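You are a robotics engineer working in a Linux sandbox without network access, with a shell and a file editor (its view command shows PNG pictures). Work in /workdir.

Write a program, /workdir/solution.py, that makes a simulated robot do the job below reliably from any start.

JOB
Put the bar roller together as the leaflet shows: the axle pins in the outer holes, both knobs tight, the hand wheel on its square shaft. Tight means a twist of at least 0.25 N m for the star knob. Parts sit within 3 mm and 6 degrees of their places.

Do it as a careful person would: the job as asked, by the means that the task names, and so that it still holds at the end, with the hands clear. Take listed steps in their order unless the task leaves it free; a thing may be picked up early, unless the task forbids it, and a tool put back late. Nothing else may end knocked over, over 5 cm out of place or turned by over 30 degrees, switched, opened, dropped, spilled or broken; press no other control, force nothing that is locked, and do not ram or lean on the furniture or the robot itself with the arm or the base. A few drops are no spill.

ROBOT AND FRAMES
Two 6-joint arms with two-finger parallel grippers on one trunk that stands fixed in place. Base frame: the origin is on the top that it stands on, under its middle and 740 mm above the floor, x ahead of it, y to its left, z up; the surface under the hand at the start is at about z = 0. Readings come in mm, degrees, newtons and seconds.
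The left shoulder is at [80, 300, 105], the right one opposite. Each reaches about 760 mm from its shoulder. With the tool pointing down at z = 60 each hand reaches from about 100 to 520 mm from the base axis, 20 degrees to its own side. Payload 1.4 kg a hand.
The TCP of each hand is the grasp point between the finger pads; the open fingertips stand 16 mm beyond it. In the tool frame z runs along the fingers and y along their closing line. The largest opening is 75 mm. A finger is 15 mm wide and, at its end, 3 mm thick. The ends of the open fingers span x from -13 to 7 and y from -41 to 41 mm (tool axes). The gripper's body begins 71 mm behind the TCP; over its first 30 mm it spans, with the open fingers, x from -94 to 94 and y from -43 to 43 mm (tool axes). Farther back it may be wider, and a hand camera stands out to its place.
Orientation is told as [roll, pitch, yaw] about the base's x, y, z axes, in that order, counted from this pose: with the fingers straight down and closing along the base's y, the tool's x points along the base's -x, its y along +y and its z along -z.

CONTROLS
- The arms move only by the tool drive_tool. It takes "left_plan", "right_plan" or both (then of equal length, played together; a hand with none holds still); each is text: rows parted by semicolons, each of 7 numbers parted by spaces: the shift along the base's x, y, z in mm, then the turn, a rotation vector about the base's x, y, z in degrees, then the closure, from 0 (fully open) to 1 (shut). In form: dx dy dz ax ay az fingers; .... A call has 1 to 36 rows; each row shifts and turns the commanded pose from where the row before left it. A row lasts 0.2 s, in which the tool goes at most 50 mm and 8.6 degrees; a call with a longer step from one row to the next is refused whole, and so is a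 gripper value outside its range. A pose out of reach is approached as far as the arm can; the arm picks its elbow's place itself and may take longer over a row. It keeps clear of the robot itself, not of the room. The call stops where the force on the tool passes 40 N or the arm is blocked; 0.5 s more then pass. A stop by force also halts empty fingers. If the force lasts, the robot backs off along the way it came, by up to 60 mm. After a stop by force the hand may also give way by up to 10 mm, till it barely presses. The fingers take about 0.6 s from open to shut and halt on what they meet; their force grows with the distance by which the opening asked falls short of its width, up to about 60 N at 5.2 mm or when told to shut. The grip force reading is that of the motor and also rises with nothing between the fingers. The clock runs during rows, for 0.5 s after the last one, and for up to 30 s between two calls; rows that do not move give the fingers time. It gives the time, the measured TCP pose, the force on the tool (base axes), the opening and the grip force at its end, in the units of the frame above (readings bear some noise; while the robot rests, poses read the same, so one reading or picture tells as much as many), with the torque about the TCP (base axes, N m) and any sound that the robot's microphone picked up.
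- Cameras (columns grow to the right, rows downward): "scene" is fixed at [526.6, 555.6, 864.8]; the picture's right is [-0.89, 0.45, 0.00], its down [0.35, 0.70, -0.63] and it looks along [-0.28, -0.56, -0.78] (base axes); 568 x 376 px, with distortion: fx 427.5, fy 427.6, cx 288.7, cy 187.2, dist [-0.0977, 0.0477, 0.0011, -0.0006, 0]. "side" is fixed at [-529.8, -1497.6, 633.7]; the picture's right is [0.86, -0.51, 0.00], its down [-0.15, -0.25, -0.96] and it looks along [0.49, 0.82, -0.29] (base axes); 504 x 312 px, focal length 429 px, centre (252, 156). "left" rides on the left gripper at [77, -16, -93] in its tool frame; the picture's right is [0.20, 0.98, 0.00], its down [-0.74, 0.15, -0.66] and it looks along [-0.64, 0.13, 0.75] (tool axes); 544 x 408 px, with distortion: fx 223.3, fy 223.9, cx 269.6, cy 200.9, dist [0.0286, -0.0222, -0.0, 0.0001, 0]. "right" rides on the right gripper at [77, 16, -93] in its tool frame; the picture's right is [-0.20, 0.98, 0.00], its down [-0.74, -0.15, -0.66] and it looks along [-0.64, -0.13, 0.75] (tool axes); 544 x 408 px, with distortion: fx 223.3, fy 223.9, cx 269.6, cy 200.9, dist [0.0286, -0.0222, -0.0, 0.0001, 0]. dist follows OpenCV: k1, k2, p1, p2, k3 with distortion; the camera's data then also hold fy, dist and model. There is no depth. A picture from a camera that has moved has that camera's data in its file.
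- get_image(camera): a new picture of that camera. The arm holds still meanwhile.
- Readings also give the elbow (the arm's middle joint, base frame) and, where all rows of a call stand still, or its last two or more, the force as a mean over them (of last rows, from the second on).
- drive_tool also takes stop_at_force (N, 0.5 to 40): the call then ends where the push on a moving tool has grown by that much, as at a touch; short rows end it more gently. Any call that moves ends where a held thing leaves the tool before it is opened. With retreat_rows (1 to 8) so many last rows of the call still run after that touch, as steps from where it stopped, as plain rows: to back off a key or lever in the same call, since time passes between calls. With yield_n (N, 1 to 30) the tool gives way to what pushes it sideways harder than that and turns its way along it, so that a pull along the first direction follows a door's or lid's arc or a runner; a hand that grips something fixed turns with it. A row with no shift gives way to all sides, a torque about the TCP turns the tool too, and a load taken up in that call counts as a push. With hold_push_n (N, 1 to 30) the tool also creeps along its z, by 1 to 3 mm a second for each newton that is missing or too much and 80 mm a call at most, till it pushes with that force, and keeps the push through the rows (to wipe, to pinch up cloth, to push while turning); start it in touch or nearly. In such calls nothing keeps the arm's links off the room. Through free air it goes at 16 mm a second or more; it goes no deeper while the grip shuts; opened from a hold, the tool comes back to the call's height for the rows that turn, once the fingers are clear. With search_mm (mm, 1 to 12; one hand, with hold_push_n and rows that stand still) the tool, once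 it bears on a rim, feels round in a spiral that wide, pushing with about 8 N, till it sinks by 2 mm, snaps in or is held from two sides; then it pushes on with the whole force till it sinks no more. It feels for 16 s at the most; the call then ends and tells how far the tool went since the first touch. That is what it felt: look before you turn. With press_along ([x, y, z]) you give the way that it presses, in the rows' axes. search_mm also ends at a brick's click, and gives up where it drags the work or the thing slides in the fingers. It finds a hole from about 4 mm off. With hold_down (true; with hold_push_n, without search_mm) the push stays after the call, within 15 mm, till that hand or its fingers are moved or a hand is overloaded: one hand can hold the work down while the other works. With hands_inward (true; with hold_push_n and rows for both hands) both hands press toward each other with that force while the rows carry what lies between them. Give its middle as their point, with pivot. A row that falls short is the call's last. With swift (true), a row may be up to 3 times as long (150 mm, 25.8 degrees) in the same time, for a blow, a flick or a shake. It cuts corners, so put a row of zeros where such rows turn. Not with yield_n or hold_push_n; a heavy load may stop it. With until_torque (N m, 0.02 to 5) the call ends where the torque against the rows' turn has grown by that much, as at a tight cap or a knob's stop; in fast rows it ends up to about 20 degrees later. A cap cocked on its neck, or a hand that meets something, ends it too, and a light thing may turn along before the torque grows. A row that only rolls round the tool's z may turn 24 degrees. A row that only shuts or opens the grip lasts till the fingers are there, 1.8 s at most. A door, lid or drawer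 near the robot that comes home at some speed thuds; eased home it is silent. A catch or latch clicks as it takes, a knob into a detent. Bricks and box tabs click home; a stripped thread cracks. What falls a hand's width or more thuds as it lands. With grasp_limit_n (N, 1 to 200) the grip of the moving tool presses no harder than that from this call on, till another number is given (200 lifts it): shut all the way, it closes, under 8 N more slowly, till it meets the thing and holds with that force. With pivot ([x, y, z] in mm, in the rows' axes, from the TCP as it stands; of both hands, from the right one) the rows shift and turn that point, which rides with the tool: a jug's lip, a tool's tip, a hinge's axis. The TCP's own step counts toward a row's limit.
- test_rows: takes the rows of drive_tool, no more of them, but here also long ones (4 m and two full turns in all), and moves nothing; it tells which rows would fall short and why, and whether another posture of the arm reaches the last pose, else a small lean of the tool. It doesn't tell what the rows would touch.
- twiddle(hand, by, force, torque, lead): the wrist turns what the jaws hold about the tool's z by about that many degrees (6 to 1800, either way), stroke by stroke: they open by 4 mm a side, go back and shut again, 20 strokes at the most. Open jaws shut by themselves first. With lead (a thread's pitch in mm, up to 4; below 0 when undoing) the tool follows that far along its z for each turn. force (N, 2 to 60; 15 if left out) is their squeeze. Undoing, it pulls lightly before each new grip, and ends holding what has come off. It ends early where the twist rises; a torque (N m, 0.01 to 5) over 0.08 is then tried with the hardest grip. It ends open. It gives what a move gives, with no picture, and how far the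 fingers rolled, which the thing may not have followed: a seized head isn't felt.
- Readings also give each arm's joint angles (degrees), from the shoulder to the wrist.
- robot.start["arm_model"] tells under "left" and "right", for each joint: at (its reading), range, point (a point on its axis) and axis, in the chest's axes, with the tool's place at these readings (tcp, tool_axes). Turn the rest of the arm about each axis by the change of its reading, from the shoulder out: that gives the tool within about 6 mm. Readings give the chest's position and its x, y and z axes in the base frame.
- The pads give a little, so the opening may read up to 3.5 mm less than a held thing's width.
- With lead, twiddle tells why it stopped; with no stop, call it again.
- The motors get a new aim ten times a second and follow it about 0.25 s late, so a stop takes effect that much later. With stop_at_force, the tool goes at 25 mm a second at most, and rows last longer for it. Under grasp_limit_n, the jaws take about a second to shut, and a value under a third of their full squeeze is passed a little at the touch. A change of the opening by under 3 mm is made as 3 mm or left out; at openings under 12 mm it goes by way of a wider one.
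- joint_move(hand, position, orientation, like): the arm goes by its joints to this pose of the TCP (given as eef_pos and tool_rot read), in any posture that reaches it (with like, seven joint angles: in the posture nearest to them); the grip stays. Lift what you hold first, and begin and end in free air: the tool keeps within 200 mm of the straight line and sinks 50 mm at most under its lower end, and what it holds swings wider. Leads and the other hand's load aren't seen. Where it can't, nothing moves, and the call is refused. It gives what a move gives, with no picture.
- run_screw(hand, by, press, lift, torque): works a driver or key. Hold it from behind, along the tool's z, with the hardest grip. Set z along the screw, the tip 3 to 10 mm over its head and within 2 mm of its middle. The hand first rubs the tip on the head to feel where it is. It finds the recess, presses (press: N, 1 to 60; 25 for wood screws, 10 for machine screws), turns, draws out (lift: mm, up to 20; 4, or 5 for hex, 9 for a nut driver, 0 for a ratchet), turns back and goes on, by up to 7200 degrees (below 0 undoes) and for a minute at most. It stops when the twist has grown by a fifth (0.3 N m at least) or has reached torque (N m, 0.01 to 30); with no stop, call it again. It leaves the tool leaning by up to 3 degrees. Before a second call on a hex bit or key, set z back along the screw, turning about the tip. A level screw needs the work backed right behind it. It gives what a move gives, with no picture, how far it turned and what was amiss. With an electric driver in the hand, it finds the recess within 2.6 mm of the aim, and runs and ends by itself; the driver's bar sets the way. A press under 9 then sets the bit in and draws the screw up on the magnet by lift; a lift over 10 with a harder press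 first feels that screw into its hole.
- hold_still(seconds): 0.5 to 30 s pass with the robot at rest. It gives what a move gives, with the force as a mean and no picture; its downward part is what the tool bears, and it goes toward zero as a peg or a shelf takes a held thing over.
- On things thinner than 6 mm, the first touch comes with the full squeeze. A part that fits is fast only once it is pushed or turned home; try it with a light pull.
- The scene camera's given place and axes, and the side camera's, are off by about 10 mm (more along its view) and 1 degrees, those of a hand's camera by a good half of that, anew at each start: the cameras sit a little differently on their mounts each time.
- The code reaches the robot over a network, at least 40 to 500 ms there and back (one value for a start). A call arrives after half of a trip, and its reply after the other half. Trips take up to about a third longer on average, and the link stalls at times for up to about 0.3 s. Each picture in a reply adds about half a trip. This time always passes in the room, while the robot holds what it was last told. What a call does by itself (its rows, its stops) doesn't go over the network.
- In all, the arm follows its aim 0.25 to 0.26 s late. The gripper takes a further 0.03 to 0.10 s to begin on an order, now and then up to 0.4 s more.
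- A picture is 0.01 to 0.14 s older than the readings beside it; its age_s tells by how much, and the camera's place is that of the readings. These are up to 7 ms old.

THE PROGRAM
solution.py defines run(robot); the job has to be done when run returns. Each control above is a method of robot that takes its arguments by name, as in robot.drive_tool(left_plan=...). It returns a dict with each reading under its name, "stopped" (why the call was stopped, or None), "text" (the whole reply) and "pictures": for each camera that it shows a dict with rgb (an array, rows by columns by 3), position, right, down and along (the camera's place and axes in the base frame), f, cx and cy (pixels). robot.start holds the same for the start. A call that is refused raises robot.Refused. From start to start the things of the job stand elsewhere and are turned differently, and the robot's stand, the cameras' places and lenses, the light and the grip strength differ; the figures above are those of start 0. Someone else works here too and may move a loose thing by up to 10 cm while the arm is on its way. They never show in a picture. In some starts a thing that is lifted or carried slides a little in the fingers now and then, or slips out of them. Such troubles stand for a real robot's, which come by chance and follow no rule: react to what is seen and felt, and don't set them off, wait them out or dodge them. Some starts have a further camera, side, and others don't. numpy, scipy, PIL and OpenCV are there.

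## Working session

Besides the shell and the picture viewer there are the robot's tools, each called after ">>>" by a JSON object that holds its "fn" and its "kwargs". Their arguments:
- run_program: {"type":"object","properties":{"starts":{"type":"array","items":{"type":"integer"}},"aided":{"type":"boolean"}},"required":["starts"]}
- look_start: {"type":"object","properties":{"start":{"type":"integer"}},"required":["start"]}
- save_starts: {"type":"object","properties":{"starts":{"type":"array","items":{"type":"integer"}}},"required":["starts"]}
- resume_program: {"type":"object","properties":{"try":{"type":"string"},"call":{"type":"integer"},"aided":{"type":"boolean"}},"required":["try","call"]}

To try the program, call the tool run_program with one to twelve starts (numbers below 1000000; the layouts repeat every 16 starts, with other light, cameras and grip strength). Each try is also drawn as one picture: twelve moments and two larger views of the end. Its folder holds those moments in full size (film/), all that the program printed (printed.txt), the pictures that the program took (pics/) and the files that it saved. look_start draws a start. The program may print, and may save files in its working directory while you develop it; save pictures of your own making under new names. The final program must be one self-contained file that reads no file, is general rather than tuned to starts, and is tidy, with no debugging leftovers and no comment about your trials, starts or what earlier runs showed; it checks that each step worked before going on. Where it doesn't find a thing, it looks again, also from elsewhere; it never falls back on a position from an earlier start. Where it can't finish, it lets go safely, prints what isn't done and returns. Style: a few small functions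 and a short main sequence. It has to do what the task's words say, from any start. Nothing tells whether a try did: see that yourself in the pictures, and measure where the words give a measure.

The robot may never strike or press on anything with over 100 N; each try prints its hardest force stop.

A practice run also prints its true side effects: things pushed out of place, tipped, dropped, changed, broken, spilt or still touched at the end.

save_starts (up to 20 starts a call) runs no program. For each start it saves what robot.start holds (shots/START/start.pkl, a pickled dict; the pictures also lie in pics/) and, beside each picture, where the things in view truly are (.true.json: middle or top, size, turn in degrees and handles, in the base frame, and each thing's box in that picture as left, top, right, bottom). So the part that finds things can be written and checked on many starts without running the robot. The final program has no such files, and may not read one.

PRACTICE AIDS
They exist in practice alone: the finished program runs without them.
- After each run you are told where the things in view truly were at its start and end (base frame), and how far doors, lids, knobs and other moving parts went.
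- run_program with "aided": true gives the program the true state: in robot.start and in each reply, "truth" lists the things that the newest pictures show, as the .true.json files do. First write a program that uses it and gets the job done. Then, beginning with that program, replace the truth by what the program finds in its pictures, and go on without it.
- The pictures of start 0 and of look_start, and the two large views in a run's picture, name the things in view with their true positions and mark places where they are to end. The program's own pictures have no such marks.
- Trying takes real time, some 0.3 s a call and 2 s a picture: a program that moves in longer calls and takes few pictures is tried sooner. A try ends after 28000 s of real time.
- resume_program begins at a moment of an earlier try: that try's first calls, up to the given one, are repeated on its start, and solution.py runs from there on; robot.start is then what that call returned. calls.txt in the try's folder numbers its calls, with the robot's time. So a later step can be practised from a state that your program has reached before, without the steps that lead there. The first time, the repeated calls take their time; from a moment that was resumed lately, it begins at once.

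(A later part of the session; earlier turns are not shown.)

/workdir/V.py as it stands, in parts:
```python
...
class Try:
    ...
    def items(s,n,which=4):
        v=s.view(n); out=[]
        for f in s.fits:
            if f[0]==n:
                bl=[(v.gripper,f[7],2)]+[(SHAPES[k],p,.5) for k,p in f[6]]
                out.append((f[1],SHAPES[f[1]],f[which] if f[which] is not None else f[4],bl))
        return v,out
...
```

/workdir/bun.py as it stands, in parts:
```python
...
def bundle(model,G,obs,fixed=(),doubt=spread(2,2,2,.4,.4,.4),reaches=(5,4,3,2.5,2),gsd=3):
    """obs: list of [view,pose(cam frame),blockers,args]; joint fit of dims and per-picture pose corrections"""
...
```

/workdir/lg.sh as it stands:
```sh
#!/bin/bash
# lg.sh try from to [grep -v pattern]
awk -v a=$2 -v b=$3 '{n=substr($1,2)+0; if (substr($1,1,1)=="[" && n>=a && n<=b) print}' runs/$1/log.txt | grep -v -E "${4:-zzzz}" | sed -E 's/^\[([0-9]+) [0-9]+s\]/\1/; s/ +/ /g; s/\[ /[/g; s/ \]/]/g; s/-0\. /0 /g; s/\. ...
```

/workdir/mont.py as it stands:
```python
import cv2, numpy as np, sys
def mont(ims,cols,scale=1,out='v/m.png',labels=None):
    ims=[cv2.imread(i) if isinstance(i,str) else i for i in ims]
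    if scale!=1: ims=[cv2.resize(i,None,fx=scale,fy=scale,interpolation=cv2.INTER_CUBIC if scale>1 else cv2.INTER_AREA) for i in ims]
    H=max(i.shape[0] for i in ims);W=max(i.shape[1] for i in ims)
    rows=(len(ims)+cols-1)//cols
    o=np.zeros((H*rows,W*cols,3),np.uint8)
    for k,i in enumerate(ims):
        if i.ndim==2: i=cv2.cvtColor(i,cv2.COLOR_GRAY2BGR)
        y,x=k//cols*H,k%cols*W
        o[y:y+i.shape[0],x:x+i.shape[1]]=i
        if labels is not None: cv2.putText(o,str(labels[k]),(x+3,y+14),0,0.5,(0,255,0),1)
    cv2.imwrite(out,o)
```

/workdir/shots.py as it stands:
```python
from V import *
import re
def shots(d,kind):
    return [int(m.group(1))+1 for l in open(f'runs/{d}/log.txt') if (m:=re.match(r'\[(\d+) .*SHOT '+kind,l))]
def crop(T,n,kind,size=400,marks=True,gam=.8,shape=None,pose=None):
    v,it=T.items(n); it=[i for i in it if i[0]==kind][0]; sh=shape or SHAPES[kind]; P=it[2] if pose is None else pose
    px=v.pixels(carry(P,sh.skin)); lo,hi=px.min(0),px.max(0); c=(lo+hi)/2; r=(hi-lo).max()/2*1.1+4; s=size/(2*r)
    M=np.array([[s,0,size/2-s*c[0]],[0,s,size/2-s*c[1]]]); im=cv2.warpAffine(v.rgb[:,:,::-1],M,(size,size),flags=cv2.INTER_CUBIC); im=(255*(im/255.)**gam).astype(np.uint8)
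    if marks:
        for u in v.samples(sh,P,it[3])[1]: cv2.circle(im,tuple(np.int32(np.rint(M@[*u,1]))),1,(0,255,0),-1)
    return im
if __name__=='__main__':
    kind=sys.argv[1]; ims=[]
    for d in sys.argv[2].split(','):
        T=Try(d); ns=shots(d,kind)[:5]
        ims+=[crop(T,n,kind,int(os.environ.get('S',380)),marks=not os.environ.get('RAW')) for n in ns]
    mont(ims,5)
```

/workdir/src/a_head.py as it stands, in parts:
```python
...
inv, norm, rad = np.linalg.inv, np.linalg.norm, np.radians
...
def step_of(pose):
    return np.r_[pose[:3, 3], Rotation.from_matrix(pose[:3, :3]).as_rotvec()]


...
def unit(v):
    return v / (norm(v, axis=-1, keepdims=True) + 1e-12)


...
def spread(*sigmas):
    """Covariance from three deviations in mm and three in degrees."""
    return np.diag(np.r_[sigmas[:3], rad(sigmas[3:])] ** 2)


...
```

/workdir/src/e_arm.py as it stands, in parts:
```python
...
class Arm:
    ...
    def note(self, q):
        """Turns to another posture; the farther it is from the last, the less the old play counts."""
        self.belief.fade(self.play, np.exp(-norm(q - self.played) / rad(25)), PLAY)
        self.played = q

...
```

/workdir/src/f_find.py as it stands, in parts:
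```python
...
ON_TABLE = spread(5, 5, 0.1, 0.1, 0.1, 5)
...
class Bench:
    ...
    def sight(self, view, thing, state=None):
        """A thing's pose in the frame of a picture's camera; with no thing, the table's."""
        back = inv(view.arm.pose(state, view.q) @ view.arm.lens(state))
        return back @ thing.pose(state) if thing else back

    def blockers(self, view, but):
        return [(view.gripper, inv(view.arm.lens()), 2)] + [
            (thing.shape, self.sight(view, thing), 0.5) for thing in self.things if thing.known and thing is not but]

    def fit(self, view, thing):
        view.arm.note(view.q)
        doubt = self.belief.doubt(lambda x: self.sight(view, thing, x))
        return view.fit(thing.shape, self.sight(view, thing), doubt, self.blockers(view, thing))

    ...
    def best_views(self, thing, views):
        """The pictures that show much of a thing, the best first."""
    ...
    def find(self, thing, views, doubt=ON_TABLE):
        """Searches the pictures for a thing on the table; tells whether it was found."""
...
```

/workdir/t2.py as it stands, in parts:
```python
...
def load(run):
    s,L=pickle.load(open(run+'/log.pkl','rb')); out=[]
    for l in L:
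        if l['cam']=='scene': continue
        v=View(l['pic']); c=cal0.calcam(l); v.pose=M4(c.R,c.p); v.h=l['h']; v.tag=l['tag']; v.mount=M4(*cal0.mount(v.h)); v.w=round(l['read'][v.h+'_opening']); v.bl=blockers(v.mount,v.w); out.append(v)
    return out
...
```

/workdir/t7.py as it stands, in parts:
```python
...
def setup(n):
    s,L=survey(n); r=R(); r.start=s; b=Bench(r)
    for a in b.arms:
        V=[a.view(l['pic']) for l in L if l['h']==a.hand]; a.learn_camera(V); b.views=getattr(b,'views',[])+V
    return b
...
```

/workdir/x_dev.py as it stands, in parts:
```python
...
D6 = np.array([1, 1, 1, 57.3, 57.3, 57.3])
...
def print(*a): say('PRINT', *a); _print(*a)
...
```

```bash
cd /workdir && ./lg.sh 019_start11 0 999
```

```text
445 STEP wheel (52, 0)
446 travel right [34.1 21.6 75 70.7 89.7 3.3] [371.2 -69.3 140.5]
447 grip right 60 -> 59.7 0.1
449 PRINT [8 6 -1 6 3 12 14 15 13 21 25 26 23 16 9.]
449 plan wheel right 1.4 tilt 15 
450 grip right 45 -> 44.6 0.0
451 travel right [-2.9 31.8 76.6 62.9 98.9 42.4] [484.9 -299.8 70.7]
452 wheel ok 0.92/6.4/453 [483.9 -302.6 -0.1 0 0 0.2] TRUE 469 -312 z0 t0 y178
453 glide [4.2 0.2 6.7] [-1.1 -1.1 -0.] F [1.0, -0.9, 2.5] L
454 glide [2.6 0 3.8] [-0.8 -0.7 -0.] F [5.8, 0.6, 1.2] L
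455 wheel ok 0.94/2.8/445 [483.3 -302.5 -0.1 0 -0.1 0.2] TRUE 469 -312 z0 t0 y178
456 glide [2.1 0.7 1.6] [-0.4 -0.3 0.] F [0.1, -0.2, 2.3] L
457 glide [-0.1 -0.3 -1.2] [0 0.1 0.] F [-3.3, -0.2, 0.1] L
458 wheel ok 0.89/2.4/380 [483.3 -302.1 -0.1 0 -0.1 0.2] TRUE 469 -312 z0 t0 y178
459 glide [4.7 0 7.8] [-0.9 -1 0.4] F [-2.2, -0.4, -2.9] L
460 glide [0.7 -1.3 3.] [-0.1 -0.4 -0.] F [1.1, -0.8, 2.8] L
461 glide [0 -0.4 -1.7] [0.3 0.2 0.1] F [-3.1, 0.0, -0.2] L
462 grip right 0 -> 27.4 51.3
463 wheel ok 0.92/4.8/322 H[1.1 0 28.6 -6 14.4 -44.3] B[161.7 -239.9 -0.4 0.1 -0.3 -2.5] TRUE 474 -318 z0 t0 y177
464 glide [1.3 0.9 -1.1] [-0.3 0 -0.] F [-2.5, -0.1, -4.9] L
465 wheel ok 0.91/1.1/322 H[0.6 -0.3 28.7 -5.9 14.4 -44.1] B[163.2 -239.6 33.5 0.3 -0.4 -2.5] TRUE 476 -317 z34 t0 y177
466 travel right [34.5 21.2 72.2 74.9 92.8 14.] [361.5 -76.9 155.5]
467 wheel ok 0.94/1.6/323 H[1.2 -0.6 28.5 -5.8 14.5 -44.3] B[48.6 -6.8 125.4 -0.8 1.3 63.4] TRUE 362 -87 z128 t1 y-117
468 glide [0 -2.2 -5.3] [0.5 0.9 0.2] F [2.9, 2.0, 1.7] L
469 glide [1 -0.4 0.1] [0.1 -0.2 0.2] F [-1.8, -1.3, -5.5] L
470 glide [1.1 0.1 0.] [0 0 0.1] F [-0.6, -0.6, -2.2] L
471 glide [-0.2 -0.6 -0.6] [0 0 0.1] F [5.3, 3.8, 0.5] L
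472 wheel ok 0.93/2.5/323 H[1.2 -0.8 28.4 -5.9 14.5 -44.3] B[51.6 -0.5 122.8 0 0.1 63.8] TRUE 365 -81 z127 t0 y-116
473 glide [0.2 -0.5 1.7] [0.3 -0.2 0.] F [7.1, 4.2, 2.1] L
474 glide [0.7 0.2 -2.1] [-0.1 0.3 -0.2] F [-2.1, -1.3, -1.3] L
475 wheel ok 0.95/1.2/323 H[1.3 -0.4 28.6 -5.8 14.5 -44.3] B[52.2 0.5 114.8 0 0.3 64.] TRUE 365 -80 z119 t0 y-116
476 glide [-0.7 -1.3 -2.] [0.3 0.4 -0.] F [4.8, 3.3, -0.2] L
477 glide [0.4 -0.1 2.5] [0 -0.2 0.2] F [6.7, 4.0, 0.6] L
478 glide [-0.5 0.8 -3.7] [0.1 0.2 -0.3] F [-4.0, -3.6, -3.6] L
479 glide [0.4 -0.2 -2.2] [0 0.1 0.1] F [1.1, 0.6, -4.5] L
480 glide [-0.5 -0.3 2.6] [0 -0.2 -0.] F [4.8, 3.2, 0.8] 
481 wheel ok 0.94/2.9/322 H[1.3 -0.9 28.3 -5.8 14.4 -44.2] B[51.3 0.1 109.8 0.1 -0.2 63.9] TRUE 364 -80 z114 t0 y-116
482 glide [-0.1 -0.2 6.4] [-0.1 -0.2 0.1] F [2.1, 1.5, 7.7] 
483 wheel ok 0.94/2.8/323 H[1.3 -0.9 28.2 -5.8 14.4 -44.2] B[51.6 0.3 109.4 0 -0.3 63.8] TRUE 364 -80 z113 t0 y-116
484 glide [-0.3 0 -2.4] [0.1 0.2 -0.] F [-5.5, -3.1, -6.4] 
485 wheel ok 0.94/2.6/323 H[1.1 -0.8 28.7 -5.8 14.4 -44.2] B[51.7 0.3 110.5 0 0.3 63.9] TRUE 364 -80 z115 t0 y-116
486 glide [0.2 0.1 1.5] [0 -0.1 -0.1] F [1.8, 0.3, -3.0] L
487 glide [-0.7 0.5 2.3] [-0.1 0 -0.1] F [4.0, 3.3, 0.9] 
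488 wheel ok 0.94/2.4/323 H[1 -0.7 28.3 -5.8 14.4 -44.2] B[51.7 -0.3 110 0 0.1 63.8] TRUE 364 -81 z114 t0 y-116
489 glide [-0.4 -0.3 6.3] [-0.2 -0.5 -0.] F [4.8, 2.9, 3.1] 
490 wheel ok 0.94/2.1/323 H[1 -0.7 28.5 -5.8 14.4 -44.1] B[51.8 -0.3 109.4 0 -0.5 63.9] TRUE 364 -81 z113 t1 y-116
491 glide [-0.7 -1 -1.3] [0.2 0.5 0.1] F [-5.2, -3.6, -4.5] 
492 wheel ok 0.94/2.0/324 H[1.1 -0.6 28.1 -5.8 14.4 -44.2] B[50.9 -1 112.1 0 0.5 63.8] TRUE 363 -81 z116 t0 y-116
493 glide [0.2 0 0.1] [0 0 0.] F [-1.4, -0.3, -5.3] L
494 glide [-0.7 0.7 3.8] [0.1 -0.2 0.1] F [5.4, 2.8, -0.2] 
495 wheel ok 0.95/2.9/324 H[1.2 -0.9 28.7 -5.8 14.4 -44.2] B[51.9 0.1 109.7 -0.2 -0.2 63.6] TRUE 364 -81 z114 t0 y-116
496 glide [0 -0.4 6.2] [0 -0.4 0.1] F [-1.7, -0.4, 2.7] 
497 wheel ok 0.95/1.9/324 H[1.2 -0.6 28.4 -5.8 14.4 -44.2] B[52.1 0 109.3 0 -0.5 63.7] TRUE 364 -81 z113 t1 y-116
498 glide [0 -0.4 -1.7] [0.1 0.3 0.] F [-5.6, -3.8, -5.4] 
499 wheel ok 0.94/2.6/324 H[1.3 -0.8 28.5 -5.8 14.4 -44.1] B[51.7 -0.4 111 0 0.4 63.7] TRUE 364 -81 z115 t0 y-116
500 glide [-0.1 -0.2 1.4] [0 0 0.2] F [2.3, 1.6, -2.4] L
501 glide [-0.6 -0.4 2.6] [0.1 -0.1 -0.] F [0.7, 1.0, -1.3] 
502 wheel ok 0.94/1.7/324 H[1.3 -0.5 28.5 -5.8 14.4 -44.2] B[51.3 -0.4 110.3 -0.1 0 63.8] TRUE 364 -81 z115 t0 y-116
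503 glide [-0.2 -0.4 5.9] [0 -0.3 0.1] F [5.2, 3.8, 8.1] 
504 wheel ok 0.94/1.3/324 H[1.3 -0.4 28.4 -5.9 14.4 -44.2] B[51.8 -0.2 109.4 0 -0.4 63.8] TRUE 364 -81 z113 t0 y-116
505 glide [0.1 1.2 -1.6] [-0.1 0.4 -0.2] F [-8.0, -4.6, -6.5] 
506 wheel ok 0.95/1.6/324 H[0.8 -0.5 28.4 -5.8 14.3 -44.2] B[51.6 0 110.9 0 0.6 63.9] TRUE 365 -80 z116 t0 y-116
507 glide [0.7 0.4 0.8] [0 -0.1 0.] F [7.0, 5.0, 0.9] L
508 glide [1 0 0.7] [0 -0.1 0.] F [4.1, 3.0, 0.2] L
509 glide [-0.3 -0.5 0.9] [0 -0.2 -0.] F [4.7, 3.2, 0.6] L
510 glide [-0.7 0.1 1.3] [-0.1 0 -0.1] F [1.5, 0.5, 3.9] 
511 wheel ok 0.95/1.1/324 H[1 -0.4 28.3 -5.8 14.4 -44.2] B[50.9 -0.1 109.4 0 -0.1 63.9] TRUE 363 -81 z114 t0 y-116
512 glide [-0.5 -0.3 7.6] [-0.2 -1.1 -0.] F [7.5, 4.7, 3.7] 
513 wheel ok 0.94/1.2/324 H[0.9 -0.4 28.4 -5.9 14.3 -44.1] B[50.9 -0.1 109.6 0 -1.1 63.9] TRUE 363 -81 z112 t1 y-116
514 glide [-1 0 -2.7] [0.1 0.4 0.1] F [-4.9, -2.6, -3.5] 
515 wheel ok 0.94/1.5/324 H[1.3 -0.5 28.5 -5.9 14.4 -44.2] B[51.3 -0.1 110.5 0.1 0.4 63.9] TRUE 364 -80 z115 t0 y-116
516 glide [-0.7 0.8 1.] [0.1 -0.3 -0.1] F [6.2, 4.7, -0.3] L
517 glide [-0.7 0.8 0.4] [0 -0.1 -0.] F [-1.6, -0.5, -1.3] L
518 glide [-0.2 0.8 -0.8] [0 0.1 -0.] F [-1.7, -1.0, -2.7] L
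519 glide [-0.2 0.2 1.3] [-0.1 0 0.1] F [-0.3, 0.1, -4.2] L
520 glide [-0.3 -0.7 1.8] [0 0 0.1] F [4.5, 5.1, 2.5] 
521 wheel ok 0.95/1.1/324 H[1.6 -0.3 28.5 -5.8 14.4 -44.2] B[51.8 -0.8 109.6 0 0 63.9] TRUE 364 -81 z114 t0 y-116
522 glide [-1.3 -0.1 6.4] [0.1 -0.1 -0.1] F [1.7, 2.7, 7.1] 
523 wheel ok 0.95/1.4/324 H[1.2 -0.5 28.6 -5.9 14.4 -44.2] B[52 -0.6 109.3 -0.1 -0.1 63.9] TRUE 364 -81 z114 t0 y-116
524 glide [0 0.2 -2.2] [0.1 0.5 -0.3] F [-4.5, -4.1, -5.7] 
525 wheel ok 0.94/1.9/324 H[1.2 -0.6 28.1 -5.8 14.4 -44.2] B[52.3 0.1 111.1 -0.2 0.5 63.8] TRUE 365 -81 z115 t0 y-116
526 glide [0.1 0.1 -1.] [-0.1 0.2 0.] F [5.5, 3.9, 0.1] L
527 glide [0.1 -0.2 4.8] [0 -0.5 0.] F [5.2, 3.0, 1.7] 
528 wheel ok 0.95/1.1/324 H[1.2 -0.4 28.6 -5.8 14.4 -44.2] B[51.9 1.2 109.5 0 -0.4 63.8] TRUE 364 -79 z113 t0 y-116
529 glide [-0.4 0.1 6.5] [-0.3 -0.5 0.] F [1.9, 0.7, 5.4] 
530 wheel ok 0.95/1.1/324 H[1.1 -0.4 28.5 -5.8 14.4 -44.2] B[51.9 1.2 109.4 0.1 -0.6 63.8] TRUE 364 -79 z113 t1 y-116
531 glide [0.2 0 -0.7] [0.1 0 0.2] F [-6.5, -2.9, -5.0] 
532 wheel ok 0.95/2.0/324 H[1.4 -0.6 28.2 -5.8 14.4 -44.1] B[50.2 -1 113.4 -0.1 0 63.7] TRUE 363 -81 z117 t0 y-116
533 glide [2.1 1.4 -0.9] [0.2 0 -0.2] F [-5.2, -3.1, -5.9] L
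534 glide [2.2 0.6 -0.6] [0.1 -0.1 0.1] F [3.8, 2.1, -1.8] L
535 glide [-0.7 0.1 1.4] [-0.1 -0.2 -0.3] F [2.7, 2.0, -0.5] L
536 glide [-1.1 -1.5 2.6] [0.2 0.3 0.] F [3.5, 1.9, 6.0] 
537 wheel ok 0.95/1.9/324 H[1.4 -0.6 28.4 -5.9 14.4 -44.2] B[50.1 -2.8 109.8 0 0.4 63.9] TRUE 363 -83 z114 t0 y-116
538 glide [-1.8 -0.7 7.3] [-0.1 -0.3 -0.2] F [3.9, 2.3, 2.6] 
539 wheel ok 0.94/1.5/324 H[1.2 -0.5 28.6 -5.8 14.5 -44.2] B[50.2 -2.3 109.8 -0.1 -0.3 63.9] TRUE 363 -83 z113 t0 y-116
540 glide [-0.7 -0.1 -1.7] [-0.1 0.4 -0.] F [-5.2, -4.2, -5.0] 
541 wheel ok 0.94/1.2/324 H[1.5 -0.4 28.5 -5.8 14.4 -44.1] B[52.9 0.2 111.8 0.1 0.3 63.8] TRUE 365 -80 z116 t0 y-116
542 glide [0.5 -0.4 1.4] [-0.1 -0.2 -0.2] F [1.5, 1.4, -3.2] L
543 glide [1.1 -0.7 -0.3] [0.1 -0.1 0.1] F [-0.5, 0.1, 0.3] L
544 glide [-0.2 0 -1.3] [-0.1 0.4 0.] F [-5.5, -4.1, -5.3] L
545 glide [0.9 0 1.9] [0.2 0 0.] F [5.1, 3.8, 0.0] 
546 wheel ok 0.95/1.8/324 H[1.3 -0.6 28.4 -5.9 14.5 -44.2] B[54.5 0.5 107.1 -0.1 0.3 63.7] TRUE 367 -80 z111 t0 y-116
547 glide [0.9 0.6 3.4] [0 -0.6 -0.1] F [5.9, 3.3, 0.3] 
548 wheel ok 0.94/2.4/324 H[1.3 -0.7 28.5 -5.8 14.4 -44.1] B[55.3 0.9 103.3 -0.2 -0.7 63.8] TRUE 368 -80 z106 t1 y-116
549 glide [1.7 0.5 0.7] [0 -0.6 -0.1] F [1.0, 0.0, -0.5] 
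550 wheel ok 0.92/1.1/324 H[1.4 -0.4 28.4 -5.8 14.5 -44.2] B[55.6 0.9 97.1 -0.2 -0.5 63.9] TRUE 368 -80 z100 t1 y-116
551 glide [1.3 0.6 0.4] [0 -0.5 0.] F [1.2, 1.3, 0.8] 
552 wheel ok 0.92/1.0/324 H[1.2 -0.4 28.6 -5.8 14.4 -44.1] B[55.6 1 90.5 -0.2 -0.5 63.8] TRUE 368 -80 z94 t1 y-116
554 grip right 38 -> 38.2 0.0
555 wheel ok 0.91/8.7/360 B[54.5 0.7 90.4 0 0.1 63.9] TRUE 368 -80 z94 t0 y-116
556 glide [1.5 1.1 3.8] [-0.4 -1.1 0.1] F [-5.3, -3.8, -2.6] 
558 wheel ok 0.95/3.9/428 B[54.6 0.9 89.4 0 0.1 63.8] TRUE 368 -80 z94 t0 y-116
558 STEP END
558 PRINT calls 558 sim 633 s cpu 45 s
```

View /workdir/runs/019_start11/film.png

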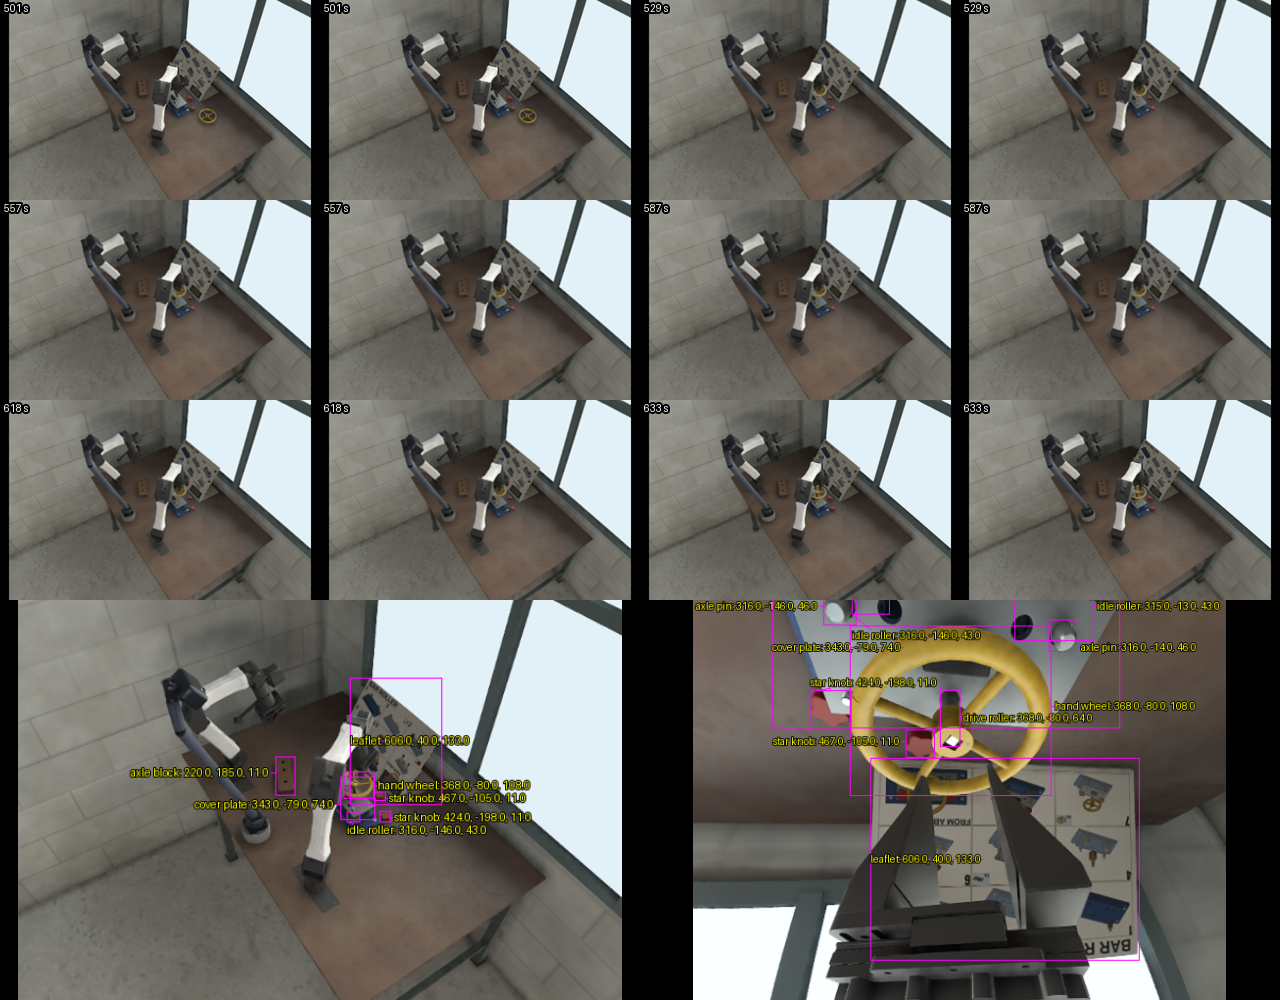

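```bash
cd /workdir && C=2 SC=2 BOX="(90,0,450,300)" python3 V.py 019_start11 458,463,481,555
```

```text
(no output)
```

View /workdir/v/m.png

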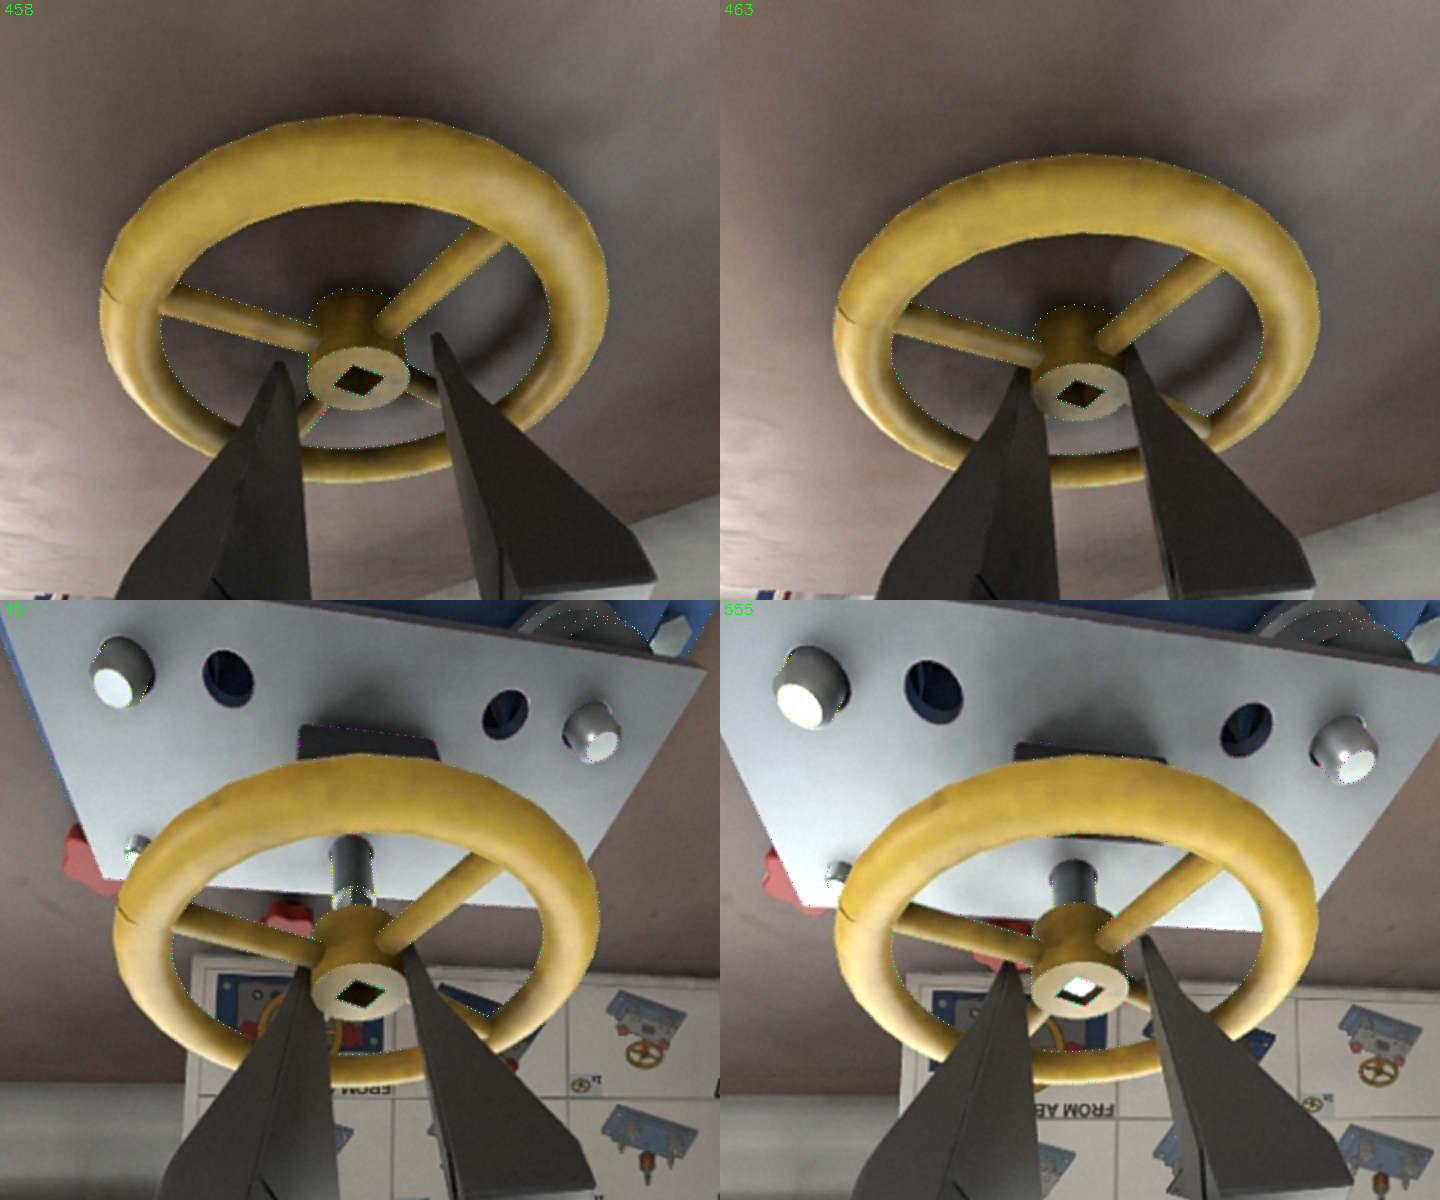

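```bash
cd /workdir && python3 -c "
import json,glob
for n in (0,3,11,12):
    f=glob.glob(f'shots/{n}/**/*scene*.true.json',recursive=True)[0]
    T=json.load(open(f)); T=T if isinstance(T,list) else T.get('things',T)
    for x in T:
        if n==0 or 'wheel' in x['name']: print(n,{k:v for k,v in x.items() if k not in('box',)})
" | cut -c1-260; cat dims.py | head -50; cat S.py | head -60
```

```text
0 {'name': 'axle pin', 'centre': [202.0, 240.0, 39.0], 'size': [12.0, 12.0, 68.0], 'yaw': -108.0, 'tilt': 0, 'foot_top_z': [5.0, 73.0]}
0 {'name': 'idle roller', 'centre': [332.0, 253.0, 15.0], 'size': [44.0, 44.0, 30.0], 'yaw': -156.0, 'tilt': 0, 'foot_top_z': [0.0, 30.0]}
0 {'name': 'axle pin', 'centre': [188.0, 198.0, 39.0], 'size': [12.0, 12.0, 68.0], 'yaw': -108.0, 'tilt': 0, 'foot_top_z': [5.0, 73.0]}
0 {'name': 'idle roller', 'centre': [451.0, -20.0, 15.0], 'size': [44.0, 44.0, 30.0], 'yaw': -103.0, 'tilt': 0, 'foot_top_z': [0.0, 30.0]}
0 {'name': 'drive roller', 'centre': [203.0, -19.0, 51.0], 'size': [44.0, 44.0, 101.0], 'yaw': 80.0, 'tilt': 0, 'foot_top_z': [0.0, 101.0]}
0 {'name': 'cover plate', 'centre': [304.0, -359.0, 15.0], 'size': [188.0, 90.0, 30.0], 'yaw': -91.0, 'tilt': 0, 'foot_top_z': [0.0, 30.0]}
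0 {'name': 'hand wheel', 'centre': [577.0, -326.0, 14.0], 'size': [134.0, 134.0, 27.0], 'yaw': -169.0, 'tilt': 0, 'foot_top_z': [0.0, 27.0]}
0 {'name': 'star knob', 'centre': [435.0, -130.0, 11.0], 'size': [37.0, 35.0, 22.0], 'yaw': 54.0, 'tilt': 0, 'foot_top_z': [0.0, 22.0]}
0 {'name': 'star knob', 'centre': [217.0, -253.0, 11.0], 'size': [37.0, 35.0, 22.0], 'yaw': -2.0, 'tilt': 0, 'foot_top_z': [0.0, 22.0]}
0 {'name': 'axle block', 'centre': [182.0, 179.0, 11.0], 'size': [180.0, 60.0, 22.0], 'yaw': -108.0, 'tilt': 0, 'foot_top_z': [0.0, 22.0]}
0 {'name': 'leaflet', 'centre': [601.0, 49.0, 133.0], 'size': [420.0, 193.0, 265.0], 'yaw': -91.0, 'tilt': 0, 'foot_top_z': [0.0, 265.0]}
3 {'name': 'hand wheel', 'centre': [590.0, -400.0, 14.0], 'size': [134.0, 134.0, 27.0], 'yaw': -33.0, 'tilt': 0, 'foot_top_z': [0.0, 27.0]}
11 {'name': 'hand wheel', 'centre': [469.0, -312.0, 14.0], 'size': [134.0, 134.0, 27.0], 'yaw': 178.0, 'tilt': 0, 'foot_top_z': [0.0, 27.0]}
12 {'name': 'hand wheel', 'centre': [564.0, -305.0, 14.0], 'size': [134.0, 134.0, 27.0], 'yaw': 162.0, 'tilt': 0, 'foot_top_z': [0.0, 27.0]}
from shots import *
from bun import bundle
TR={}
def obs_of(kind,ds,every=False,maxd=330):
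    out=[]
    for d in ds:
        T=TR.setdefault(d,None) or Try(d); TR[d]=T
        for n in ([n for n in T.views if n>40] if every else shots(d,kind)):
            v,it=T.items(n)
            for i in it:
                if i[0]==kind and norm(i[2][:3,3])<maxd: out.append([v,i[2],i[3],(),(T,n)])
    return out
def run(kind,model,G,fixed,obs,k=5,**kw):
    G,poses,d=bundle(model,G,[o[:4] for o in obs],fixed,**kw); print('pose corr mean',d.mean(0),'sd',d.std(0),len(obs))
    mont([crop(*o[4],kind,450,shape=model(G),pose=p) for o,p in list(zip(obs,poses))[::max(1,len(obs)//8)][:8]],4); return G
DS=['012_start0','012_start3','012_start6','012_start13']
def wheel(G):
    s=Shape().bar(G['hub'],G['z0'],G['top'],YELLOW); s.line(circle(G['sq']*2**.5,G['top'],4)[[0,1,2,3,0]],step=1.45)
    s.ring(60,0,radius=1); n=len(s.edges)-252; e=s.edges[n:]; e[:,:2]*=G['R']/60; e[:,2]=G['zr']; e[:,6]*=G['r']
    sec=circle(1,0,8)[:,[0,2,1]]
    for k in range(4):
        sp=turn(2,k*np.pi/2); s.line(carry(sp,[(0,14,G['zs0']),(0,52,G['zs1'])]),radius=G['rs'],step=2)
        s.solid(carry(sp,np.r_[G['rs']*sec+[0,10,G['zs0']],G['rs']*sec+[0,60,G['zs1']]]),YELLOW)
    for k in range(16): s.solid(np.concatenate([carry(turn(2,(k+j)*np.pi/8),G['r']*sec+[G['R'],0,G['zr']]) for j in (0,1)]),YELLOW)
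    return s
def spool2(s,G,z,c):
    s.bar(G['R'],z,z+G['f'],c).bar(G['w'],z+G['f']+G['b'],z+G['h']-G['f']-G['b'],c)
    s.bar(G['R'],z+G['h']-G['f'],z+G['h'],c)
    for a,b in ((z+G['f'],z+G['f']+G['b']),(z+G['h']-G['f'],z+G['h']-G['f']-G['b'])): s.solid(np.r_[circle(G['R'],a),circle(G['w'],b)],c)
    return s
def idle(G): return spool2(Shape(),G,0,GREY).hole(G['bore'],G['h'])
def drive(G):
    s=spool2(Shape().bar(G['stub'],G['c0'],G['z'],GREY,rims=(0,)),G,G['z'],YELLOW).bar(G['rs'],G['z']+G['h'],G['zq'],GREY); a=G['a']; t=G['t']
    s.box(-a,a,-a,a,G['zq'],G['zt'],GREY,rims=(0,),step=1.5); s.line(circle(t*2**.5,G['top'],4)[[0,1,2,3,0]],step=1.2)
    return s.solid(np.r_[circle(a*2**.5,G['zt'],4),circle(t*2**.5,G['top'],4)],GREY)
def knob(G):
    a=rad(np.arange(-24,337,6)); star=(G['r']+G['a']*np.cos(5*a)+G['a2']*np.cos(10*a))[:,None]*np.c_[np.cos(a),np.sin(a),0*a]
    s=Shape().bar(G['boss'],0,G['z'],YELLOW,rims=(0,)).line(star+G['top']*Z).line(star+G['z']*Z)
    for k in range(0,60,12): s.solid([p+z*Z for p in (*star[k:k+9],0*Z) for z in (G['z'],G['top'])],RED)
    return s.solid(np.r_[circle(14.5,G['z']),circle(14.5,G['top'])],RED)
def pin(G):
    s=Shape().bar(G['r'],G['c'],68-G['c'],GREY,rims=(0,)).ring(G['t'],G['top']); return s.solid(np.r_[circle(G['r'],68-G['c']),circle(G['t'],G['top'])],GREY)
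def cover(G):
    s=Shape().box(G['x0'],G['x1'],-G['y'],G['y'],0,G['t'],GREY,rims=(1,)).box(G['hx0'],G['hx1'],-G['hy'],G['hy'],G['t'],G['hz'],DARK,step=2.5)
    for y in (G['yo'],-G['yo'],G['yi'],-G['yi']): s.hole(G['rp'],G['t'],(0,y))
    return s.hole(G['rd'],G['t'],(G['xd'],0)).hole(G['rs'],G['t'],(G['xs'],G['ys'])).hole(G['rs'],G['t'],(G['xs'],-G['ys']))
def base(G):
    s=Shape().box(G['x0'],G['x1'],-G['y'],G['y'],G['zl'],G['deck'],BLUE,rims=(1,)).box(G['X0'],G['X1'],-G['Y'],G['Y'],G['z0'],G['zl'],BLUE)
    for at in ((0,G['yo']),(0,-G['yo']),(0,G['yi']),(0,-G['yi']),(G['xd'],0)): s.hole(G['rh'],G['deck'],at)
    for at in ((G['xs'],G['ys']),(G['xs'],-G['ys'])):
import glob as _g, pickle
for _f in sorted(_g.glob('/workdir/src/*.py')): exec(compile(open(_f).read(),_f,'exec'))
from mont import mont
np.set_printoptions(precision=2,suppress=True,linewidth=170)
def show(view,items,scale=3,pad=25,crop=True,gam=1):
    im=cv2.resize(view.rgb[:,:,::-1],None,fx=scale,fy=scale,interpolation=cv2.INTER_CUBIC); allq=[]
    if gam!=1: im=(255*(im/255.)**gam).astype(np.uint8)
    for k,it in enumerate(items):
        shape,pose=it[:2]; bl=it[2] if len(it)>2 else ()
        m=view.edge_marks(shape,pose,bl,3)
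        if m is None: continue
        allq.append(m[1])
        for u in m[1]: cv2.circle(im,tuple(np.int32(np.rint((u+.5)*scale-.5))),1 if scale>2 else 0,[(0,255,0),(255,0,255),(0,255,255),(255,255,0)][k%4],-1)
    if crop and allq:
        q=np.vstack(allq); lo=np.clip(q.min(0)*scale-pad,0,None).astype(int); hi=(q.max(0)*scale+pad).astype(int); im=im[lo[1]:hi[1],lo[0]:hi[0]]
    return im
def readpose(rd,h):
    T=shift(*rd[h+'_eef_pos']); T[:3,:3]=Rotation.from_euler('xyz',rd[h+'_tool_rot'],degrees=True).as_matrix()@DOWN[:3,:3]; return T
def survey(n): return pickle.load(open(f'/workdir/runs/00{7 if n<8 else 8}_start{n}/log.pkl','rb'))
def truths(n):
    import json
    T={}
    for f in _g.glob(f'/workdir/shots/{n%16}/pics/*.true.json'):
        for t in json.load(open(f))['things']: T[(t['name'],tuple(t['centre']))]=t
    return [t for k,t in sorted(T.items())]
def show(view,items,scale=3,pad=25,crop=True,gam=1):
    im=cv2.resize(view.rgb[:,:,::-1],None,fx=scale,fy=scale,interpolation=cv2.INTER_CUBIC); allq=[]
    if gam!=1: im=(255*(im/255.)**gam).astype(np.uint8)
    for k,it in enumerate(items):
        m=view.samples(it[0],it[1],it[2] if len(it)>2 else ())[1]
        if not len(m): continue
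        allq.append(m)
        for u in m: cv2.circle(im,tuple(np.int32(np.rint((u+.5)*scale-.5))),1 if scale>2 else 0,[(0,255,0),(255,0,255),(0,255,255),(255,255,0)][k%4],-1)
    if crop and allq:
        q=np.vstack(allq); lo=np.clip(q.min(0)*scale-pad,0,None).astype(int); hi=(q.max(0)*scale+pad).astype(int); im=im[lo[1]:hi[1],lo[0]:hi[0]]
    return im
D6=np.array([1,1,1,57.3,57.3,57.3])
```

```bash
cd /workdir && cat > t15.py <<'E'
from V import *
T=Try(sys.argv[1])
for n in map(int,sys.argv[2].split(',')):
    v,it=T.items(n); base=[i for i in it if i[0]=='base'][0][2]
    for k,shape,pose,bl in it:
        f=v.fit(shape,pose,spread(3,3,3,2,2,2),bl)
        if f: print(n,k[:6],'post',step_of(inv(base)@pose)*D6,'free',step_of(inv(base)@f.pose)*D6,'%.2f %d'%(f.support,f.count),'d=%.0f'%norm(pose[:3,3]))
E
python3 t15.py 019_start11 448,481,555,558; python3 - <<'E'
import pickle
v,f,c=pickle.load(open('/workdir/runs/019_start11/log.pkl','rb'))
for x in c[-1][3]['truth']: print({k:x[k] for k in ('name','centre','yaw','tilt','foot_top_z')})
print(v[558][0])
E
```

```text
448 base post [ 0.  0.  0.  0. -0.  0.] free [ 0.07 -0.01  0.01  0.16 -0.05  0.03] 0.83 93 d=219
448 cover post [ 0.33  0.32 58.5   0.09 -1.45  0.15] free [ 0.37  0.23 58.43  0.18 -1.5   0.18] 0.86 258 d=164
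448 idle r post [-0.9  66.68 28.15 -0.15 -0.04  0.09] free [-0.98 66.83 28.09  0.09  0.01  0.09] 0.77 43 d=214
448 pin post [  -0.3    65.79   12.29    0.27   -0.68 -165.26] free [  -0.86   65.99   12.17   -0.46   -0.41 -165.26] 0.86 30 d=228
448 drive  post [51.79  0.06 12.9   0.08 -0.1  90.57] free [44.56 -1.11  7.75 -1.33 -5.09 89.65] 0.42 107 d=224
481 base post [ 0. -0. -0. -0.  0. -0.] free [ 1.15  1.99  0.93 -1.59 -0.25  0.03] 0.74 30 d=218
481 cover post [ 0.63  0.21 58.48  0.29 -1.53  0.09] free [ 0.67  0.2  58.42  0.32 -1.61  0.09] 0.89 196 d=163
481 drive  post [52.27  0.22 12.47  0.26  0.29 63.03] free [52.99  1.25 11.41  0.93  0.07 62.61] 0.79 53 d=226
481 idle r post [-0.49 66.58 28.44 -0.12 -0.29 -0.  ] free [-0.58 66.78 28.48  0.2  -0.15 -0.  ] 0.60 34 d=208
481 pin post [  -0.05   66.11   12.12    0.04   -0.34 -165.16] free [  -0.45   66.33   11.98   -0.54   -0.1  -165.16] 0.85 30 d=223
481 pin post [  0.17 -66.13  12.21  -0.02  -0.03 -74.74] free [ -0.25 -66.72  12.22  -0.67  -0.05 -74.74] 0.92 32 d=211
481 wheel post [ 51.38   0.13 109.78   0.1   -0.17  63.92] free [ 51.43  -0.02 109.78   0.15  -0.19  63.94] 0.94 322 d=148
555 cover post [ 1.01  0.17 58.33  0.07 -1.59  0.01] free [ 1.12  0.13 58.27  0.07 -1.65  0.03] 0.93 176 d=143
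555 drive  post [52.4   0.22 12.45  0.4   0.61 64.45] free [52.98  0.33 12.44  0.61  0.9  64.45] 0.72 12 d=207
555 idle r post [-0.15 66.33 28.58  0.06 -0.12 -0.06] free [-0.23 66.3  28.66  0.28  0.04 -0.06] 0.64 37 d=189
555 pin post [   0.08   66.07   12.04   -0.25   -0.08 -165.09] free [  -0.22   66.21   11.96   -0.68    0.11 -165.09] 0.89 30 d=203
555 pin post [  0.29 -66.14  12.48  -0.19  -0.06 -75.  ] free [ -3.07 -63.88   9.8    0.59  -2.16 -74.99] 0.32 29 d=191
555 wheel post [55.7   0.46 89.77  0.12  0.17 63.69] free [56.2   0.59 89.57  0.01 -0.01 63.65] 0.92 367 d=148
558 base post [0. 0. 0. 0. 0. 0.] free [-0.1   0.14  0.59  0.21  0.15 -0.1 ] 0.96 34 d=234
558 cover post [-0.15  0.46 58.93  0.06 -1.56  0.32] free [-0.15  0.51 58.91  0.07 -1.58  0.32] 0.97 140 d=178
558 pin post [  -0.7    66.51   12.37    0.55   -0.34 -165.05] free [  -1.27   66.87   12.29   -0.16    0.11 -165.05] 0.90 30 d=237
558 pin post [ -0.21 -65.91  12.89   0.02  -0.2  -74.94] free [ -2.82 -62.06  11.05  -0.99  -2.67 -74.92] 0.40 13 d=226
558 wheel post [54.68  1.11 89.11  0.01  0.13 63.84] free [54.93  1.22 88.87 -0.04  0.01 63.84] 0.95 432 d=176
{'name': 'axle pin', 'centre': [316.0, -146.0, 46.0], 'yaw': -76.0, 'tilt': 0, 'foot_top_z': [12.0, 80.0]}
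{'name': 'idle roller', 'centre': [316.0, -146.0, 43.0], 'yaw': -97.0, 'tilt': 0, 'foot_top_z': [28.0, 58.0]}
{'name': 'axle pin', 'centre': [316.0, -14.0, 46.0], 'yaw': -166.0, 'tilt': 0, 'foot_top_z': [12.0, 80.0]}
{'name': 'idle roller', 'centre': [315.0, -13.0, 43.0], 'yaw': 178.0, 'tilt': 0, 'foot_top_z': [28.0, 58.0]}
{'name': 'drive roller', 'centre': [368.0, -80.0, 64.0], 'yaw': 61.0, 'tilt': 0, 'foot_top_z': [13.0, 114.0]}
{'name': 'cover plate', 'centre': [343.0, -79.0, 74.0], 'yaw': -90.0, 'tilt': 2, 'foot_top_z': [58.0, 91.0]}
{'name': 'hand wheel', 'centre': [368.0, -80.0, 108.0], 'yaw': -116.0, 'tilt': 0, 'foot_top_z': [94.0, 121.0]}
{'name': 'star knob', 'centre': [467.0, -105.0, 11.0], 'yaw': -79.0, 'tilt': 0, 'foot_top_z': [0.0, 22.0]}
{'name': 'star knob', 'centre': [424.0, -198.0, 11.0], 'yaw': -151.0, 'tilt': 0, 'foot_top_z': [0.0, 22.0]}
{'name': 'axle block', 'centre': [220.0, 185.0, 11.0], 'yaw': -114.0, 'tilt': 0, 'foot_top_z': [0.0, 22.0]}
{'name': 'leaflet', 'centre': [606.0, 40.0, 133.0], 'yaw': -90.0, 'tilt': 0, 'foot_top_z': [0.0, 265.0]}
{'position': array([ 272. , -105.1,  228.4]), 'right': array([-0.1536,  0.986 ,  0.0645]), 'down': array([0.5768, 0.0364, 0.8161]), 'along': array([ 0.8023,  0.1626, -0.5743]), 'f': 223.3, 'cx': 269.6, 'cy': 200.9, 'fy': 223.9, 'dist': array([ 0.0286, -0.0222, -0.    ,  0.0001,  0.    ]), 'model': 'radial', 'age_s': 0.101}
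```

```bash
cd /workdir && cat > t16.py <<'E'
from t7 import *
out={}
for n in map(int,sys.argv[1:]):
    b=setup(n)
    for t in b.things[:10]: b.find(t,b.views,spread(20,20,.3,.1,.1,5) if t is b.base else ON_TABLE)
    for t in b.things[:10]:
        if not t.known or t.kind=='leaflet': continue
        for v in b.best_views(t,b.views)[:4]:
            v.arm.note(v.q); e=b.sight(v,t); ray=unit(inv(e)[:3,3]); D=spread(1.5,1.5,1.5,1,1,1); D[:3,:3]+=np.outer(ray,ray)*10**2
            f=v.fit(t.shape,e,D,b.blockers(v,t))
            if f and f.support>.6: out.setdefault(t.kind,[]).append((norm(f.pose[:3,3])/norm(e[:3,3])-1,norm(e[:3,3])))
for k,x in out.items(): x=np.array(x); print(k,len(x),'scale %% median %.2f sd %.2f d %.0f'%(100*np.median(x[:,0]),100*x[:,0].std(),x[:,1].mean()))
E
(python3 t16.py 0 2 3 5 > /tmp/a.txt &  python3 t16.py 10 11 12 14 > /tmp/b.txt; wait); cat /tmp/a.txt /tmp/b.txt
```

```text
base 16 scale % median -0.12 sd 0.20 d 407
wheel 15 scale % median 2.51 sd 0.40 d 469
cover 16 scale % median 0.02 sd 0.23 d 375
block 16 scale % median 0.28 sd 0.19 d 367
drive roller 15 scale % median -0.54 sd 0.36 d 369
knob 31 scale % median 0.05 sd 0.46 d 400
idle roller 21 scale % median -0.38 sd 0.47 d 377
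base 16 scale % median -0.09 sd 0.25 d 389
wheel 12 scale % median 2.51 sd 0.43 d 434
cover 16 scale % median 0.07 sd 0.22 d 395
block 15 scale % median 0.24 sd 0.28 d 380
drive roller 16 scale % median -0.19 sd 0.58 d 407
knob 26 scale % median -0.17 sd 0.59 d 414
idle roller 24 scale % median -0.66 sd 0.37 d 394
```

```bash
cd /workdir && cat > t17.py <<'E'
from dims import *
T=Try('019_start11'); obs=[]
for n in (452,455,458,463,465,467,481,555,558):
    v,it=T.items(n); i=[i for i in it if i[0]=='wheel'][0]; p=i[2].copy(); p[:3,3]*=0.972; obs.append([v,p,i[3],(),(T,n)])
G=dict(hub=14,z0=1,top=23.5,sq=5.4,R=58,zr=20,r=6.45,zs0=15,zs1=19,rs=3.9)
G,poses,d=bundle(wheel,G,[o[:4] for o in obs],['R','zr']); print({k:round(float(x),2) for k,x in G.items()})
for o,p in zip(obs,poses):
    n=o[4][1]; b=[i for i in T.items(n)[1] if i[0]=='base']
    if b: print(n,step_of(inv(b[0][2])@p)*D6)
E
python3 t17.py
```

```text
support 0.94 hub=14.00(0.04) z0=1.73(0.15) top=23.91(0.05) sq=5.43(0.05) r=6.45(0.02) zs0=15.19(0.07) zs1=19.52(0.07) rs=3.93(0.02)
{'hub': 14.0, 'z0': 1.73, 'top': 23.91, 'sq': 5.43, 'R': 58.0, 'zr': 20.0, 'r': 6.45, 'zs0': 15.19, 'zs1': 19.52, 'rs': 3.93}
452 [ 153.25 -233.94   -2.39   -0.42   -0.     -1.88]
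455 [ 154.78 -233.41    2.43   -0.27   -0.52   -1.89]
458 [ 155.6  -232.24    2.35   -0.37   -0.67   -1.74]
463 [ 160.09 -237.45    1.85    0.03   -0.34   -2.52]
465 [ 161.46 -237.09   35.8     0.19   -0.46   -2.48]
467 [ 44.4   -7.05 127.74  -0.76   1.4   63.63]
481 [ 48.44  -0.54 112.03   0.12  -0.24  63.93]
555 [53.23  0.07 91.79 -0.02 -0.07 63.63]
558 [51.9   0.69 92.22 -0.03 -0.02 63.83]
```

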